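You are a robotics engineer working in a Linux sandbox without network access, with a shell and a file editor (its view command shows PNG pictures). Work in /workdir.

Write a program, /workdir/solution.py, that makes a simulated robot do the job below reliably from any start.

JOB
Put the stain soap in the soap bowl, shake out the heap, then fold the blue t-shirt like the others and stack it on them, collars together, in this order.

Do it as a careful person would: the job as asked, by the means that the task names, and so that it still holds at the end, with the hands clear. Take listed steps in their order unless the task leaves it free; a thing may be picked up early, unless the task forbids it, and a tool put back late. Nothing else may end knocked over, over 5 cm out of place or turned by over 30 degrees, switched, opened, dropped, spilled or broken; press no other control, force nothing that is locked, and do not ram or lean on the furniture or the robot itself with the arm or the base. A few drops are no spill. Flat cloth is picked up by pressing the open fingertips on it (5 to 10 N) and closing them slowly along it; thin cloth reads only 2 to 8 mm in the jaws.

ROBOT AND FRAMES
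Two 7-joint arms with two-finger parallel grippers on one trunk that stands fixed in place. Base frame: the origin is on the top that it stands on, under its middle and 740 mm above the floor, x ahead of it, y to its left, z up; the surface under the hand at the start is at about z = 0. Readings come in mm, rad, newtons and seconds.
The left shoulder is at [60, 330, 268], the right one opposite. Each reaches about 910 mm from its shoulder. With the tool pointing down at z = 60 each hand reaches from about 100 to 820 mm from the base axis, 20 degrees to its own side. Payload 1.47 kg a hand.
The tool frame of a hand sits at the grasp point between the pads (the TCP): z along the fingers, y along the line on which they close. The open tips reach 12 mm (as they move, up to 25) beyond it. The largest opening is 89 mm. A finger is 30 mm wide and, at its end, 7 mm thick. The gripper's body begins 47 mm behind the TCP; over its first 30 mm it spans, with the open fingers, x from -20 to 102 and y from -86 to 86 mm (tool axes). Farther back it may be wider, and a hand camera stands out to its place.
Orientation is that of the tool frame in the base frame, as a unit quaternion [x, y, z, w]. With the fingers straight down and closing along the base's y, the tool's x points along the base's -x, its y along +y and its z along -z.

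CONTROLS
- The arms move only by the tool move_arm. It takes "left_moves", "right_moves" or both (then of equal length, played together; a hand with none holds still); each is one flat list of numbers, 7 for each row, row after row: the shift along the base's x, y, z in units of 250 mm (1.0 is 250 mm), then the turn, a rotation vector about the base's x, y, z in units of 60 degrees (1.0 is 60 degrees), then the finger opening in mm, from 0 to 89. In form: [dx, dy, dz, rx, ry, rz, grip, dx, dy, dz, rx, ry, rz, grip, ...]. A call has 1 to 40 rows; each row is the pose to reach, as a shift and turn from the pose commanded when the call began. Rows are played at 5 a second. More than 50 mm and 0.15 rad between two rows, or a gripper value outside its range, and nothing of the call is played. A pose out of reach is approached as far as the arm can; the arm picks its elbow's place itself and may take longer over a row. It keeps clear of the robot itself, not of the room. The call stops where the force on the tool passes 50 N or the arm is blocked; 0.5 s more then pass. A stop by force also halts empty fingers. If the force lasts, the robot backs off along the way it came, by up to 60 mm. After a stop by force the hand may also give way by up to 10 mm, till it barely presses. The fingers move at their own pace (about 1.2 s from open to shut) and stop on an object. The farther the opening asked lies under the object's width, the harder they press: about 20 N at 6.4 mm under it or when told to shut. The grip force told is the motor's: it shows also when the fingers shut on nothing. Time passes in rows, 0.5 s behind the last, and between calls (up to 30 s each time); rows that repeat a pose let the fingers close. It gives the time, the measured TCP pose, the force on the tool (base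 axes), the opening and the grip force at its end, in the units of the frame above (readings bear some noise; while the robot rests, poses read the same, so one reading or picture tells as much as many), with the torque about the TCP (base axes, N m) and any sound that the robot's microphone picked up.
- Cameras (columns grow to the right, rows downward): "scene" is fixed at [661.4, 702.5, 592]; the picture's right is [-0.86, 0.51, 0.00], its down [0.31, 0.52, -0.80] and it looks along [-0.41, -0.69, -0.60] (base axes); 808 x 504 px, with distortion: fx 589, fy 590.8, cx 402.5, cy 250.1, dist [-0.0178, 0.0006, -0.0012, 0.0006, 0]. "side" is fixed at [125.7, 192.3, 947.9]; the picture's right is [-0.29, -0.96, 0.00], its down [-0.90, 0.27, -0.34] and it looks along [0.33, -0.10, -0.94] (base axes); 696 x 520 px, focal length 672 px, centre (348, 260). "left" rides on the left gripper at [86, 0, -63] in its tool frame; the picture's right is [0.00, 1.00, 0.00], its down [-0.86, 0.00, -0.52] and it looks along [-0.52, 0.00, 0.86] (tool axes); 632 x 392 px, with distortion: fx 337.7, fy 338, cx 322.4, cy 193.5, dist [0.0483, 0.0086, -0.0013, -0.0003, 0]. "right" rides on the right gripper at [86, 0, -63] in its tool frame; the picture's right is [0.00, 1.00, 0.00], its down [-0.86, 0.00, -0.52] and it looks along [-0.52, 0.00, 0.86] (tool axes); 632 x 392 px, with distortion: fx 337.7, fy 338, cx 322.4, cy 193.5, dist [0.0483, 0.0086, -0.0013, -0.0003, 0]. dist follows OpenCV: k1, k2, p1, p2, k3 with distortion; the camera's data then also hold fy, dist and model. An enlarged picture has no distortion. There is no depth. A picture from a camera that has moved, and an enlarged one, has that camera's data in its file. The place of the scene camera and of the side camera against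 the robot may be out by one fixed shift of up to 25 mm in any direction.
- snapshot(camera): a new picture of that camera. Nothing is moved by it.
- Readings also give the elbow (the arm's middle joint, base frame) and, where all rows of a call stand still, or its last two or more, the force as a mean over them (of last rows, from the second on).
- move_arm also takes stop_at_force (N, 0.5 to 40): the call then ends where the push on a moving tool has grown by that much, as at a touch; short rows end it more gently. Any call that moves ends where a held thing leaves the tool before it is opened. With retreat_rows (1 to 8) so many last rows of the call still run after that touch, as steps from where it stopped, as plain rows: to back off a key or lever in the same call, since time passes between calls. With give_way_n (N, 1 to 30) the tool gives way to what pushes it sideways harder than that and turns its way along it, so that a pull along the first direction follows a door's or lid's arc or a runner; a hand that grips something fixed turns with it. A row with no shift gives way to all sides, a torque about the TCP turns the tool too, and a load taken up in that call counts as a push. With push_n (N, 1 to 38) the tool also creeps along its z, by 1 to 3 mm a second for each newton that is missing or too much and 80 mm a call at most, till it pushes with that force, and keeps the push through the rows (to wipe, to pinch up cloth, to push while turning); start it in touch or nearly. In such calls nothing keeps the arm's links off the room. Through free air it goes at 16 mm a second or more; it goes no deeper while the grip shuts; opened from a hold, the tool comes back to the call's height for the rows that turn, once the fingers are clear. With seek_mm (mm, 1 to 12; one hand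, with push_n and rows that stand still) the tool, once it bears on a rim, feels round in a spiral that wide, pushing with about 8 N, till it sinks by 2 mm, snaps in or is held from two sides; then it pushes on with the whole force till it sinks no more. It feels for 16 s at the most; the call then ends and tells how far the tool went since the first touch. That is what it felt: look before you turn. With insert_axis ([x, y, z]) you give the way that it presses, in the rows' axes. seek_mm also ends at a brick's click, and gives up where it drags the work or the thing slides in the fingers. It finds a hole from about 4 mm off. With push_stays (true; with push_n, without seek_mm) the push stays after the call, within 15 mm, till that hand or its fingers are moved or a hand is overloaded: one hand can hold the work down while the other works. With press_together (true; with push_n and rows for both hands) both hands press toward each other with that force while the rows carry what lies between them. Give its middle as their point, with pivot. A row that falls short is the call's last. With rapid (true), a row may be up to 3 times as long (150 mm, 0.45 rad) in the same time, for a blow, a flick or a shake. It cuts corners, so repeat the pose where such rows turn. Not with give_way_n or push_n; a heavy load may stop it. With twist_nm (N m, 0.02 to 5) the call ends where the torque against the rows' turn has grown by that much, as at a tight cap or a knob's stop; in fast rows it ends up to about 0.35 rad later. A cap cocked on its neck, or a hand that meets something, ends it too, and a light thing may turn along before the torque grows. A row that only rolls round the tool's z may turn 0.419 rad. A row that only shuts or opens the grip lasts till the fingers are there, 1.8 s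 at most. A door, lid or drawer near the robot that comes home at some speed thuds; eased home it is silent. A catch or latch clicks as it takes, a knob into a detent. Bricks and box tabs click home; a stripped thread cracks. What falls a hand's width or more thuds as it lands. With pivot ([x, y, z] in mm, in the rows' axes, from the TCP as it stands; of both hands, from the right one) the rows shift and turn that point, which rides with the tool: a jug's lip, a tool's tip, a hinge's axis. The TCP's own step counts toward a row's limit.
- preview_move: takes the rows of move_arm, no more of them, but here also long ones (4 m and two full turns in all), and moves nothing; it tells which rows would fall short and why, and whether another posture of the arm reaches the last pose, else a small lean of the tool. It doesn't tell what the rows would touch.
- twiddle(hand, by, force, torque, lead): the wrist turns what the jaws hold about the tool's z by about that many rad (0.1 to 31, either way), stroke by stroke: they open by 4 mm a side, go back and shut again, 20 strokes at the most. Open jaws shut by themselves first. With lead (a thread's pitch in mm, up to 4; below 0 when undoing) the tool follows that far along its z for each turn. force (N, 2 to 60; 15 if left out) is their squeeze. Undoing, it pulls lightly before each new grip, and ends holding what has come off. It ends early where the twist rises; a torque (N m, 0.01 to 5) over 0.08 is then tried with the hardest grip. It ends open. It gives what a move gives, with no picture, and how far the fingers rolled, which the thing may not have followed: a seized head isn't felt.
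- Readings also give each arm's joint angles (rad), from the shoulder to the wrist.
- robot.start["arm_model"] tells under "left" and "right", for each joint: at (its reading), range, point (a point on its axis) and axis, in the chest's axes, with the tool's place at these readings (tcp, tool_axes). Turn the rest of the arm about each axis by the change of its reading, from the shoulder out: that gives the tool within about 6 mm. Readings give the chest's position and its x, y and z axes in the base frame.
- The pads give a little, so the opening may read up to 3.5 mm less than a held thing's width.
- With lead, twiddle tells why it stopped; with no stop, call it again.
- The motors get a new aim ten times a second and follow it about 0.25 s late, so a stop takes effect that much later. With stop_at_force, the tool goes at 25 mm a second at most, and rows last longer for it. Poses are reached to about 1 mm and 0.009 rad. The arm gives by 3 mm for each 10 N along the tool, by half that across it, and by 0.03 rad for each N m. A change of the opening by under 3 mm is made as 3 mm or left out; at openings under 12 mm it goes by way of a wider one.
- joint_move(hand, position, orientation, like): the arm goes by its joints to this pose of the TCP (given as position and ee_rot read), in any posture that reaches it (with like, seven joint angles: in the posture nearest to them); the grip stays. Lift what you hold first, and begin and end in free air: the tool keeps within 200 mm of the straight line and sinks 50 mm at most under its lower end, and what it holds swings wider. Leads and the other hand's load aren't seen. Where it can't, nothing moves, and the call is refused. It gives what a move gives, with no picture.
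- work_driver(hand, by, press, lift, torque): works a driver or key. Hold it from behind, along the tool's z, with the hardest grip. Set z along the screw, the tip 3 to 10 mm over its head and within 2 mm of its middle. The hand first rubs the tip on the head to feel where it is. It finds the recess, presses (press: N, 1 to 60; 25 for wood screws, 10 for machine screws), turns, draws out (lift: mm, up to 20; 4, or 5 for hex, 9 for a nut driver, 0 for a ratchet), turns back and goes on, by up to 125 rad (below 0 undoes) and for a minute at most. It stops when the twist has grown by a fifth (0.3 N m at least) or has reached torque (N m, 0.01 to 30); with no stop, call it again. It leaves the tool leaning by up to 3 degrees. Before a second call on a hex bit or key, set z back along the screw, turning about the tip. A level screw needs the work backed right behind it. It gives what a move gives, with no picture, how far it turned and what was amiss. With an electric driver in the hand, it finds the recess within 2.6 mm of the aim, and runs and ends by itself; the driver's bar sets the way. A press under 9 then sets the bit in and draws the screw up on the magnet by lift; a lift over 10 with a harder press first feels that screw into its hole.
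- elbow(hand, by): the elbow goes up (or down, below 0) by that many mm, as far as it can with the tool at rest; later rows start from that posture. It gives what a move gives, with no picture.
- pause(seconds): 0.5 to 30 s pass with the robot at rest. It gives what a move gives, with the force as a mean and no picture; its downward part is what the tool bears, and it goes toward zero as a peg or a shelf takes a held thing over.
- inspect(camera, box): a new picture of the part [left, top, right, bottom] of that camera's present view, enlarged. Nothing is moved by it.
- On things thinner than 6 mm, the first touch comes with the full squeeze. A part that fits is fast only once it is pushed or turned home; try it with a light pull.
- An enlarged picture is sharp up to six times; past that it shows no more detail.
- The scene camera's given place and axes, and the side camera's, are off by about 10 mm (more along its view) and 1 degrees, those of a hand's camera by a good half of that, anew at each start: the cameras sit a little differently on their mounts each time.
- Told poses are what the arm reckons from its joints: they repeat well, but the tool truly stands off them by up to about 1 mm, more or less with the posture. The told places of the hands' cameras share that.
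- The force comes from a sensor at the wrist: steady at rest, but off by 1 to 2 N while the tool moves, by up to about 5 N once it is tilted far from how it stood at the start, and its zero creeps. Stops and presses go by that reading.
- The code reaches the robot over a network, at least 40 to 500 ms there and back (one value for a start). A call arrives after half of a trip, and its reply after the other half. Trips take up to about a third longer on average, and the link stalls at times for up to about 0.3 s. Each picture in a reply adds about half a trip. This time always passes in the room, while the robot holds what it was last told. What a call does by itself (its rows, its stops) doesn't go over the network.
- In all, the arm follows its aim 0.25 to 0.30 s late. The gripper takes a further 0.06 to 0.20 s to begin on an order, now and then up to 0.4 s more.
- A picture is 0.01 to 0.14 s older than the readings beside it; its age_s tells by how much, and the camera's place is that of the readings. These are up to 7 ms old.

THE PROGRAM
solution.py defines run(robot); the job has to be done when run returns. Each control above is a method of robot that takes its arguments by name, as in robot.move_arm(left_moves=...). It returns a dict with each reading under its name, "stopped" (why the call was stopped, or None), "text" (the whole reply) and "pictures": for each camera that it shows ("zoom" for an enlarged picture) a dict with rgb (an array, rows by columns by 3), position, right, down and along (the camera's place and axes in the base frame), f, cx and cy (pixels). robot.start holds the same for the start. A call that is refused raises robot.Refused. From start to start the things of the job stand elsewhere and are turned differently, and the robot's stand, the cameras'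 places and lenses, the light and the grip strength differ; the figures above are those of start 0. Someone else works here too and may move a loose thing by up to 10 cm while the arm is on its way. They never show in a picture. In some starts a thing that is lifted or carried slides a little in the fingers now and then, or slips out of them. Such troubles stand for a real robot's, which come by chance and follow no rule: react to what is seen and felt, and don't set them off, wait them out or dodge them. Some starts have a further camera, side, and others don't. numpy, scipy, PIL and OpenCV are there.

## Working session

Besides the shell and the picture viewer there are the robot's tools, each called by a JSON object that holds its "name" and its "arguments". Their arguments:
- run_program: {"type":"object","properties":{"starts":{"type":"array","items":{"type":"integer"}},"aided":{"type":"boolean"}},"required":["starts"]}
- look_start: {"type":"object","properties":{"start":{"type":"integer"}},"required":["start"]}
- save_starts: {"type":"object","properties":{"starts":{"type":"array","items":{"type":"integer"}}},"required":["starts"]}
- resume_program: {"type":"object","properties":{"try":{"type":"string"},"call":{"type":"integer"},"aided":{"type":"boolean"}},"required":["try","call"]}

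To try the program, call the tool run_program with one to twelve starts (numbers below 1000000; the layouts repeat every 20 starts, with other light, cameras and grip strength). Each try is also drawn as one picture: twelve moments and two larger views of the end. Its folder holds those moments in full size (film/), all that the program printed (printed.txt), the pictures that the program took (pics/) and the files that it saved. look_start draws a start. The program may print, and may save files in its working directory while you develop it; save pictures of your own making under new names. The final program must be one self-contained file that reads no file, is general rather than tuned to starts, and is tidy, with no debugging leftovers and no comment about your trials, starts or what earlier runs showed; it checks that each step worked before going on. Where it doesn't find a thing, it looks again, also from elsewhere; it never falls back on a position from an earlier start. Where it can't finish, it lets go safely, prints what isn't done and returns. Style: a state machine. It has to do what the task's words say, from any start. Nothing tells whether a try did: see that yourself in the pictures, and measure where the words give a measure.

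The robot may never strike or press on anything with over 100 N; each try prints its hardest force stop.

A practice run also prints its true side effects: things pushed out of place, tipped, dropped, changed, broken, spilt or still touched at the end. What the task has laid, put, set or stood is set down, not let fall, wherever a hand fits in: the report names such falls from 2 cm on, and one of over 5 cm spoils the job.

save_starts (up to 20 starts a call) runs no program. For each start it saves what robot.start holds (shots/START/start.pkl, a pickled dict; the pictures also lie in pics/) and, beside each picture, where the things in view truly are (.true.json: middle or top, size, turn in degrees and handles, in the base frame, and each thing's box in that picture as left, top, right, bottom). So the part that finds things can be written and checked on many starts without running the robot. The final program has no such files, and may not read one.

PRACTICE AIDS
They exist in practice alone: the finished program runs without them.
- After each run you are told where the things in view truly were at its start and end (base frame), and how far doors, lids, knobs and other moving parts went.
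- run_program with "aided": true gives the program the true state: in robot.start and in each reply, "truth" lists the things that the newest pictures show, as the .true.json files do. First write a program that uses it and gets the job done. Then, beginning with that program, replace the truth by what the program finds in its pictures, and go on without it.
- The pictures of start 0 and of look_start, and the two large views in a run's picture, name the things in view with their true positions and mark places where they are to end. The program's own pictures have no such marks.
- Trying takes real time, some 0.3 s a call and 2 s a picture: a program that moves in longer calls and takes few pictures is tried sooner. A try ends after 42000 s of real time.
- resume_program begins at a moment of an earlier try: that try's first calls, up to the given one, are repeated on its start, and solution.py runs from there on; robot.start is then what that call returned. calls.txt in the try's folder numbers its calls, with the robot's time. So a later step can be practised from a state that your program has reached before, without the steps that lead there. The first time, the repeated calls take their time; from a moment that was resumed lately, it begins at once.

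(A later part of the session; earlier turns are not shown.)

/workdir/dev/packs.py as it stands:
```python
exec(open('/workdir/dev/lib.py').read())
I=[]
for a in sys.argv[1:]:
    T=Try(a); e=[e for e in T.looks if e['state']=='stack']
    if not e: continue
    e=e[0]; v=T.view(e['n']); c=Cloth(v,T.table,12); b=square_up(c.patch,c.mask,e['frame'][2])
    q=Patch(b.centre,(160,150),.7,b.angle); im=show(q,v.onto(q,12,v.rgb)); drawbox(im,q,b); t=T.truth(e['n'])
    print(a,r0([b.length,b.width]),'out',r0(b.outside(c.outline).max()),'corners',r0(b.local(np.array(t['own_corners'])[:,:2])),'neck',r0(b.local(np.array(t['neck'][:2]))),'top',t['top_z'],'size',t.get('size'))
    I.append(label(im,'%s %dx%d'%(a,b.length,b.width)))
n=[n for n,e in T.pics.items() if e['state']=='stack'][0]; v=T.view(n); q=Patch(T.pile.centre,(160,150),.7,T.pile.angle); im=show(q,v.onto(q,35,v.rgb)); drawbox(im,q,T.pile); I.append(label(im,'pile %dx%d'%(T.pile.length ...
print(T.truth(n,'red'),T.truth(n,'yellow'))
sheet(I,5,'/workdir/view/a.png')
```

View /workdir/view/a.png

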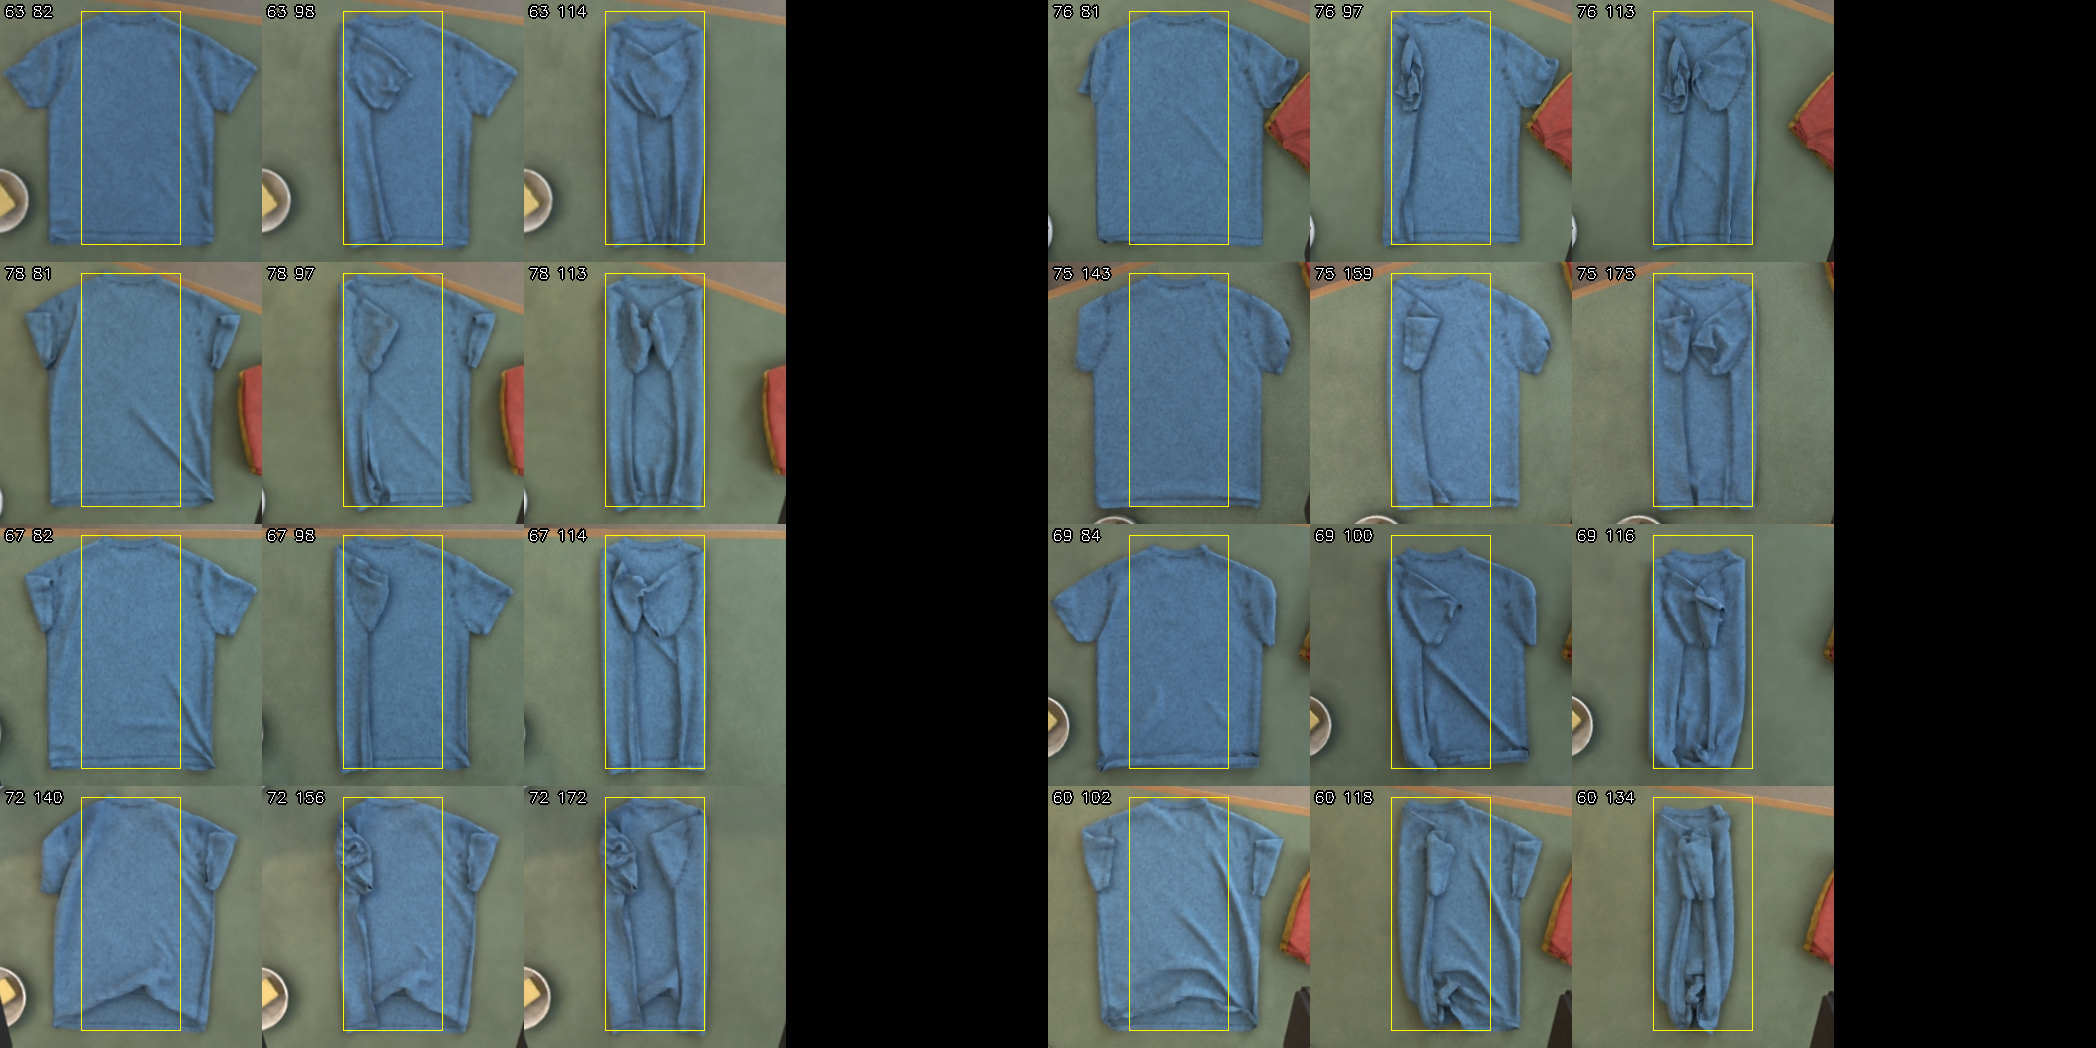

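```bash
cd /workdir; python dev/heaps.py 7 runs/011_start62 runs/011_start72; cp view/a.png view/b.png; for s in 62 72; do grep 'spot\|take cost\|STATE\|Trouble' runs/011_start$s/log.txt runs/011_start$s/printed.txt -h | cut -c1-170 | sed -n '4,30p'; done; cat dev/t_plan.py; cat tools/fake3.py
```

```text
STATE size_up n 39 t 66.2 real 165 11:57:33
spot [400.0, -220.0, 90.0, 0.0, 0.0] [300.0, -30.0, 0.0, 0.0, 0.0]
STATE size_up n 39 t 66.2 real 229 11:58:38
STATE shake_out n 43 t 99.5 real 299 11:59:48
take cost 10.3 {'left': ([471, 321, 0], 70, 0, '->', [310, 202, 14], ''), 'right': ([325, 180, 0], 5, 0, '->', [310, -262, 14], '')}
STATE size_up n 57 t 132.7 real 1423 12:18:32
STATE shake_out n 62 t 143.8 real 1462 12:19:11
take cost 8.8 {'left': ([306, 136, 0], -35, 0, '->', [310, 202, 14], ''), 'right': ([312, -203, 0], 45, 0, '->', [310, -262, 14], '')}
STATE size_up n 76 t 173.8 real 2350 12:33:59
STATE shake_out n 81 t 182.2 real 2381 12:34:29
take cost 8.7 {'left': ([313, 169, 0], -40, 0, '->', [310, 202, 14], ''), 'right': ([306, -213, 0], 50, 0, '->', [310, -262, 14], '')}
STATE size_up n 95 t 214.1 real 3388 12:51:17
STATE shake_out n 100 t 222.7 real 3421 12:51:50
take cost 8.6 {'left': ([308, 183, 0], -45, 0, '->', [310, 202, 14], ''), 'right': ([302, -236, 0], 60, 0, '->', [310, -262, 14], '')}
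STATE size_up n 114 t 259.2 real 4686 13:12:54
STATE lay_flat n 121 t 269.3 real 4734 13:13:42
take cost 10.3 {'left': ([578, 163, 0], -90, 0, '->', [243, -210, 12], ''), 'right': ([578, -151, 0], -90, 0, '->', [557, -210, 12], '')}
STATE size_up n 134 t 298.5 real 5308 13:23:17
STATE lay_flat n 139 t 311.2 real 5343 13:23:51
take cost 39.6 {'left': ([245, -226, 0], 1, 0, '->', [263, -160, 15], ''), 'right': ([560, -219, 0], 1, 0, '->', [577, -160, 15], '')}
STATE size_up n 152 t 351.2 real 5933 13:33:42
STATE lay_flat n 157 t 362.3 real 5968 13:34:16
take cost 27.7 {'left': ([260, -166, 0], -2, 0, '->', [264, -160, 12], ''), 'right': ([572, -179, 0], -2, 0, '->', [576, -160, 12], '')}
STATE size_up n 170 t 400.3 real 6460 13:42:29
STATE lay_flat n 175 t 411.3 real 6497 13:43:05
take cost 30.0 {'left': ([259, -178, 0], -2, 0, '->', [263, -160, 12], ''), 'right': ([572, -189, 0], -2, 0, '->', [577, -160, 12], '')}
STATE size_up n 188 t 446.8 real 6952 13:50:40
STATE size_up n 39 t 74.7 real 174 11:58:13
spot [420.0, -210.0, 90.0, 0.0, 0.0] [310.0, 0.0, 0.0, 0.0, 0.0]
STATE size_up n 39 t 74.7 real 239 11:59:17
STATE shake_out n 43 t 107.7 real 322 12:00:40
take cost 11.9 {'left': ([482, 294, 0], 55, 0, '->', [320, 232, 14], ''), 'right': ([307, 192, 4], -5, 20, '->', [320, -232, 14], '')}
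STATE size_up n 57 t 150.1 real 1768 12:24:47
STATE shake_out n 62 t 160.9 real 1801 12:25:20
take cost 8.7 {'left': ([317, 188, 0], -50, 0, '->', [320, 232, 14], ''), 'right': ([329, -206, 0], 55, 0, '->', [320, -232, 14], '')}
STATE size_up n 76 t 198.7 real 3419 12:52:18
STATE shake_out n 83 t 209.8 real 3456 12:52:54
take cost 8.6 {'left': ([315, 229, 0], -50, 0, '->', [320, 232, 14], ''), 'right': ([318, -229, 0], 60, 0, '->', [320, -232, 14], '')}
STATE size_up n 97 t 247.0 real 4821 13:15:39
STATE lay_flat n 104 t 259.5 real 4862 13:16:21
take cost 10.1 {'left': ([600, 240, 0], 97, 0, '->', [577, 210, 12], ''), 'right': ([639, -75, 0], 97, 0, '->', [263, 210, 12], '')}
STATE size_up n 117 t 302.7 real 5494 13:26:53
STATE lay_flat n 122 t 313.5 real 5523 13:27:22
take cost 18.8 {'left': ([263, 209, 0], 3, 0, '->', [266, -200, 12], ''), 'right': ([570, 222, 4], 3, 20, '->', [574, -200, 12], '')}
STATE size_up n 135 t 344.8 real 5953 13:34:31
STATE fold_side n 140 t 355.1 real 5977 13:34:56
take cost 6.7 {'right': ([245, -204, 3], 93, 15, '->', [341, -198, 12], ''), 'left': ([204, 171, 3], -87, 15, '->', [323, 178, 20], '')}
STATE fold_side n 156 t 387.1 real 6257 13:39:35
take cost 0.0 {'right': ([556, -185, 0], 93, 0, '->', [467, -191, 12], ''), 'left': ([593, 205, 0], 93, 0, '->', [386, 193, 20], '')}
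STATE fold_side n 172 t 421.5 real 6585 13:45:03
STATE fold_half n 172 t 421.5 real 6585 13:45:03
take cost 9.2 {'right': ([287, 224, 4], 48, 20, '->', [308, -164, 24], ''), 'left': ([466, 242, 0], -42, 0, '->', [489, -162, 27], '')}
STATE stack n 183 t 451.6 real 7049 13:52:48
take cost 28.5 {'left': ([484, -91, 0], -88, 0, '->', [912, 198, 67], -90)}
exec(open('/workdir/dev/lib.py').read())
for T in sorted(batch(9,10),key=lambda T:int(T.name)%20):
    if str(int(T.name)%20) not in sys.argv[1:]: continue
    n=T.looks[-1]['n']; b=T.truth(n); F=Box(b['centre'][:2],heading(np.array(b['neck'][:2])-b['centre'][:2]),0,0)
    J=job_of(T); J.cloth=Cloth(T.view(n),T.table); t=time.time(); J.choose_spots(); t=time.time()-t; C=[]
    def spy(name,o=J.hands):
        f=getattr(o,name)
        def g(*a): p=f(*a); C.append('%s%d'%(name[5],min(p.cost,999))); return p
        setattr(o,name,g)
    for k in('plan_lay','plan_fold','plan_tow'): spy(k)
    J.rehearse_folding(J.spot,1e9); C.append('|'); J.rehearse_shaking(J.rough_spot,0)
    print(int(T.name)%20,'%.0fs'%t,r0([*J.spot.centre,J.spot.angle]),r0([*J.rough_spot.centre,J.rough_spot.angle]),'pile',r0(J.pile.angle),' '.join(C),end=' | '); C.clear()
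    J.hands.lay=lambda p,*a: print(r0(p.cost),{h[0]:r0(F.local(o.way[0][0])) for h,o in p.options.items()},flush=True)
    try: J.shake_out()
    except Trouble as e: print(C,e)
"""Kinematics + flat rendered world with a scripted shirt, for catching code errors. exec after dev/lib.py"""
import sys; sys.path.insert(0,'/workdir/tools')
from fake import Fake
exec(open('/workdir/dev/t_spot.py').read().split("if __name__")[0].split('\n',1)[1])
class Fake3(Fake):
    def __init__(s,n,truth=True):
        super().__init__(n); T,s.bowl,s.pile,s.table=layout(n%20); rng=np.random.default_rng(n); s.rng=rng
        so=T.get('stain soap'); s.soap=Box(so['centre'][:2],so['yaw'],70,45) if so else Box((500,-100),20,70,45)
        b=T['blue painting t-shirt']; s.F=Box(b['centre'][:2],heading(np.array(b['neck'][:2])-b['centre'][:2]),0,0)
        s.P=Patch((450,0),(800,1000),2.); t=ndimage.gaussian_filter(rng.normal(size=s.P.shape),3); t2=ndimage.gaussian_filter(rng.normal(size=s.P.shape),8)
        s.tex=(1+.04*t/t.std()+.04*t2/t2.std())[...,None].astype(np.float32)
        s.set_poly([(118,-9),(100,-20),(96,-45),(70,-60),(65,-92),(22,-100),(-40,-85),(-90,-45),(-129,8),(-85,50),(-8,78),(60,70)],s.F); s.stage='heap'; s.motif=np.zeros(len(s.pts),bool)
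        s.pinch=None; s.has_soap=None; s.cam=s.start['pictures']; s.st.pop('pictures'); s.start['pictures']=s.cam
    def set_poly(s,poly,F):
        g=np.stack(np.meshgrid(np.arange(-140,520,1.3),np.arange(-290,290,1.3)),-1).reshape(-1,2)
        m=cv2.fillPoly(np.zeros((800,700),np.uint8),[(np.array(poly)+[200,350])[:,::-1].astype(np.int32)],1); c=(g+[200,350]).astype(int); s.mat=g[m[c[:,0],c[:,1]]>0]; s.pts=F.centre+s.mat@F.axes
    def tip(s,h):
        p,R=s.C[h].fk(s.q[h])[:2]; return p+24*R[:,2]
    def rep(s):
        r=super().rep(); r['stopped']=None; return r
    def move_arm(s,**kw):
        H=[h for h in HANDS if h+'_moves' in kw]; before={h:s.tip(h) for h in HANDS}
        if 'stop_at_force' in kw and s.pinch and len(H)==2:
            for h in H: kw[h+'_moves']=kw[h+'_moves'][:7]
        r=super().move_arm(**kw); g={h:kw[h+'_moves'][-1] for h in H}
        if 'push_n' in kw and max(g.values())==0: s.pinch={h:s.tip(h)[:2] for h in H}; s.top=0
        elif s.pinch:
            s.top=max(s.top,*[s.tip(h)[2] for h in H])
            if max(g.values())>5: s.drop({h:before[h][:2] for h in s.pinch}); s.pinch=None
        for h in H:
            if g[h]==10 and norm(s.tip(h)[:2]-s.soap.centre)<15 and s.tip(h)[2]<30: s.has_soap=h
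            if s.has_soap==h:
                s.soap=Box(s.tip(h)[:2],s.soap.angle,70,45)
                if g[h]>45: s.has_soap=None
                else: s.st[h+'_opening']=44.
            if s.pinch and h in s.pinch: s.st[h+'_opening']=3.
        return s.rep()
    def drop(s,E):
        S=s.pinch; half=[(0,176),(250,176),(280,210),(365,266),(450,170),(490,60),(470,0)]; full=half+[(x,-y) for x,y in half[::-1]]
        if s.top>400:
            mid=(E['left']+E['right'])/2; a=heading(E['left']-E['right'])-90+s.rng.normal()*2
            if s.stage!='up':
                s.set_poly([(0,172),(230,175),(350,240),(360,190),(330,0),(360,-190),(350,-240),(230,-175),(0,-172)],Box(mid+350*unit(a),a+180+s.rng.normal()*6,0,0)); s.stage='up'
                s.motif=(abs(s.mat[:,0]-270)<45)&(abs(s.mat[:,1])<55)
            else:
                s.set_poly(full,Box(mid-10*unit(a),a,0,0)); s.stage='flat'; s.motif=np.zeros(len(s.pts),bool); s.layer=np.zeros(len(s.pts))
        elif s.stage=='packet':
            h=list(S)[0]; c=s.pts.mean(0); B=Box.around(s.pts); a=min([B.angle+k*90 for k in range(4)],key=lambda a:abs(wrap(a-heading(S[h]-c))))
            g=min([s.pile.angle+k*90 for k in range(4)],key=lambda a:abs(wrap(a-heading(E[h]-s.pile.centre))))+s.rng.normal()*3
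            s.pts=E[h]+(16+s.rng.normal()*6)*unit(g)+Box(S[h],a,0,0).local(s.pts)@Box((0,0),g,0,0).axes
        else:
            M=[(S[h]+E[h])/2+(E[h]-S[h])/norm(E[h]-S[h])*10 for h in S]; w=sum(S[h]-E[h] for h in S); w=w/norm(w); long=abs(w@(s.pts[s.mat[:,0]>400].mean(0)-s.pts[s.mat[:,0]<50].mean(0)))>300
            if len(M)==2: n=unit(heading(M[0]-M[1])+90); w=n*np.sign(n@w)
            d=(s.pts-M[0])@w; s.pts=s.pts-2*np.maximum(d,0)[:,None]*w
            if long: s.stage='packet'; s.motif=(d>0)&(abs(s.mat[:,0]-280)<45)&(abs(s.mat[:,1])<55)
        print('   fake:',s.stage)
    def snapshot(s,camera):
        if camera=='scene': return {'pictures':{'scene':s.cam['scene']},'text':''}
        p,R=s.C[camera].fk(s.q[camera])[:2]; pic=dict(s.cam[camera]); A=np.array([[0,1,0],[-.8547,0,-.519],[-.519,0,.8547]])@R.T
        pic.update(position=p+R@[86,0,-63],right=A[0],down=A[1],along=A[2]); u=np.stack(np.meshgrid(np.arange(632.),np.arange(392.)),-1).reshape(-1,1,2)
        if not hasattr(s,'fl'): s.fl={}
        if camera not in s.fl: s.fl[camera]=cv2.undistortPoints(u,np.array([[pic['f'],0,pic['cx']],[0,pic['fy'],pic['cy']],[0,0,1]]),np.array(pic['dist']))[:,0]
        ray=(np.c_[s.fl[camera],np.ones(len(u))]@A).reshape(392,632,3); ray[...,2]=np.minimum(ray[...,2],-1e-3)
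        on=lambda z: pic['position'][:2]+ray[...,:2]*((z-pic['position'][2])/ray[...,2:])
        im=np.zeros((392,632,3),np.float32)+[110,92,80]; xy=on(0); im[s.table.outside(xy)<-10]=[105,128,96]; im*=s.P.read(s.tex[...,0],xy)[...,None]
        def cloth(sel,z):
            m=np.zeros(s.P.shape,np.uint8); c=((s.pts[sel]-s.P.corner)/2).round().astype(int); m[c[:,0],c[:,1]]=1; return s.P.read(m,on(z))>.5
        im[norm(on(35)-s.bowl)<63]=[200,195,190]; im[s.soap.outside(on(12))<0]=[215,190,110]
        xy=on(35); im[s.pile.outside(xy)<0]=[165,70,62]; im[(norm(xy-s.pile.point(100,0))<55)&(s.pile.outside(xy)<0)]=[205,195,185]
        z=51 if s.pile.outside(s.pts.mean(0))<0 else 4; im[cloth(slice(None),z)]=[62,108,150]; im[cloth(s.motif,z)]=[205,195,185]
        pic['rgb']=np.clip(im+s.rng.normal(size=im.shape)*1.5,0,255).astype(np.uint8); s.lastpic=pic['rgb']
        return {'pictures':{camera:pic},'text':''}
```

View /workdir/view/b.png

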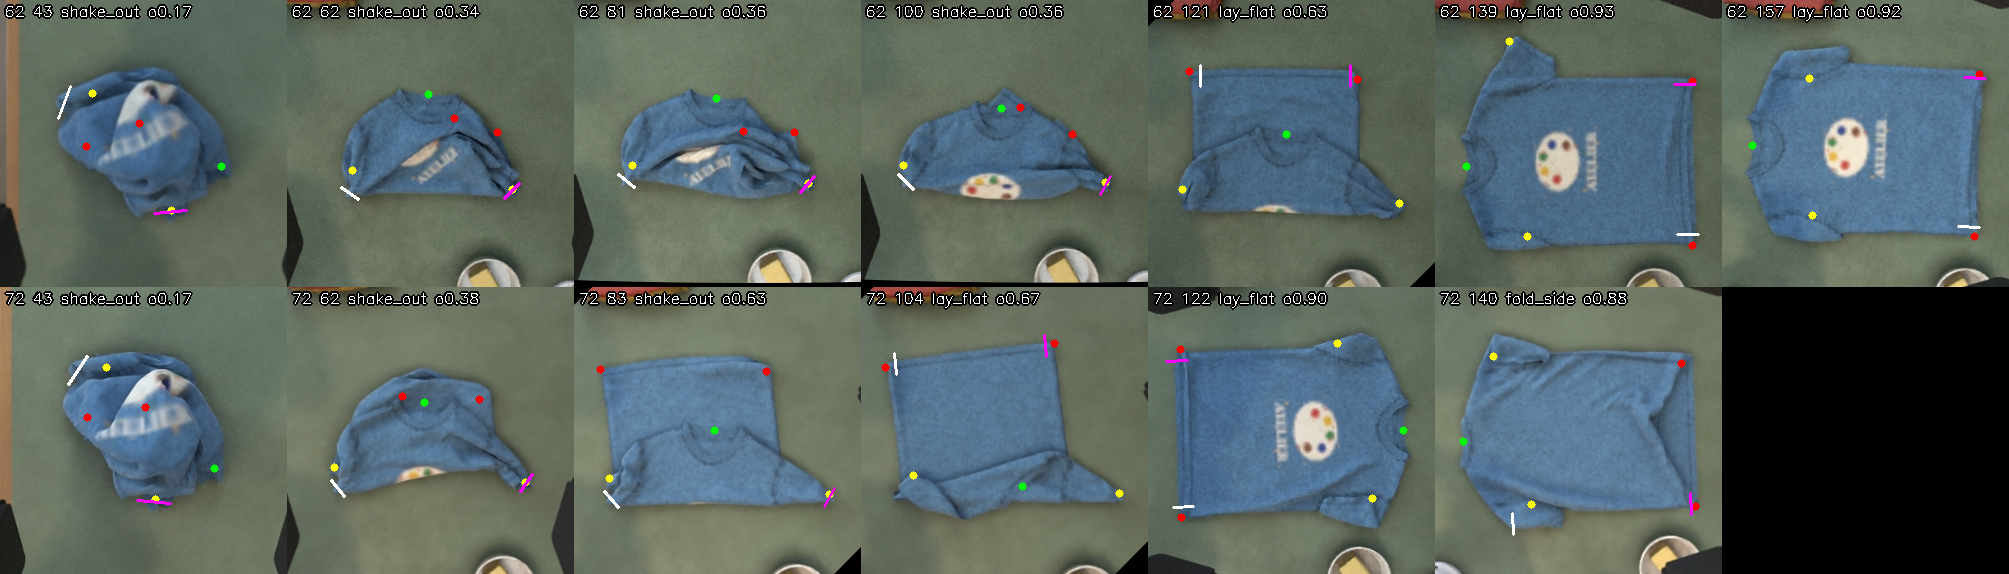

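```bash
cd /workdir; python dev/packs.py runs/011_start{63,75,76,78,67,72,69,64} | cut -c1-260; for s in 63 75 76 78; do sed -n '/STATE fold_half/,/STATE stack/p' runs/011_start$s/log.txt | grep 'take\|push_n' | cut -c1-150; done
```

```text
runs/011_start63 [237, 225] out 4 corners [[-117, -44], [-101, -6], [26, 38], [52, -37]] neck [-108, 3] top 42.0 size None
runs/011_start75 [234, 226] out 5 corners [[-119, -49], [-121, 40], [52, 91], [26, -64]] neck [-111, 10] top 35.0 size None
runs/011_start76 [236, 225] out 6 corners [[-108, -30], [-116, 58], [56, 67], [33, -28]] neck [-94, 7] top 43.0 size None
runs/011_start78 [236, 222] out 4 corners [[-104, -32], [-94, 41], [-6, 40], [-10, -46]] neck [-112, 7] top 41.0 size None
runs/011_start67 [236, 249] out 10 corners [[-111, -41], [-114, 42], [36, 115], [29, -98]] neck [-104, 2] top 42.0 size None
runs/011_start72 [246, 240] out 7 corners [[-114, -81], [-111, 23], [36, 101], [15, -54]] neck [-98, -1] top 46.0 size None
runs/011_start69 [224, 204] out 15 corners [[-75, -3], [-108, 45], [3, -26], [26, -79]] neck [-63, 0] top 53.0 size None
runs/011_start64 [134, 273] out 72 corners [[-131, 76], [-91, 145], [26, -121], [-63, -118]] neck [33, -160] top 61.0 size None
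{'name': 'folded red t-shirt', 'centre': [478.0, -323.0, 31.0], 'size': [215.0, 244.0, 21.0], 'yaw': 72.0, 'tilt': 0, 'foot_top_z': [21.0, 41.0]} {'name': 'folded yellow t-shirt', 'centre': [474.0, -315.0, 10.0], 'size': [215.0, 244.0, 21.0], 'yaw': 71.0, 'til
take cost 13.8 {'left': ([609, 40, 3], 142, 15, '->', [220, -10, 27], ''), 'right': ([630, -125, 0], 52, 0, '->', [242, -175, 28], '')}
  120 move_arm t 266.4 real 139 7 {'push_n': 7} L [609, 36, 31] 4.8 [-1.6, -3.2, 7.1] R [631, -122, 29] 4.8 [-1.6, 2.5, 6.6]   | q [0.5, 0.6, 0.0, 1.9
take cost 16.5 {'left': ([642, -39, 0], 71, 0, '->', [241, 98, 24], ''), 'right': ([578, -192, 0], -109, 0, '->', [199, -63, 24], '')}
  181 move_arm t 402.3 real 206 7 {'push_n': 7} L [643, -41, 30] 3.6 [-0.9, -0.2, 6.8] R [580, -190, 29] 3.2 [-0.3, 0.1, 6.3]   | q [0.6, 1.0, -0.0, 1
take cost 17.0 {'left': ([551, 245, 4], -70, 20, '->', [161, 101, 24], ''), 'right': ([600, 89, 0], -70, 0, '->', [223, -49, 27], '')}
  119 move_arm t 251.4 real 246 7 {'push_n': 7} L [551, 248, 31] 2.4 [-1.7, 1.0, 7.0] R [601, 91, 29] 4.0 [-1.2, 0.3, 7.0]   | q [0.0, 0.4, 0.1, 2.2, 
take cost 20.0 {'left': ([554, 244, 0], 110, 0, '->', [183, 112, 24], ''), 'right': ([605, 87, 0], -70, 0, '->', [242, -42, 24], '')}
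  119 move_arm t 258.6 real 165 7 {'push_n': 7} L [556, 242, 29] 4.1 [0.6, -1.6, 6.0] R [608, 89, 30] 4.1 [-0.2, 1.0, 6.5]   | q [0.2, 0.4, -0.0, 2.1,
```

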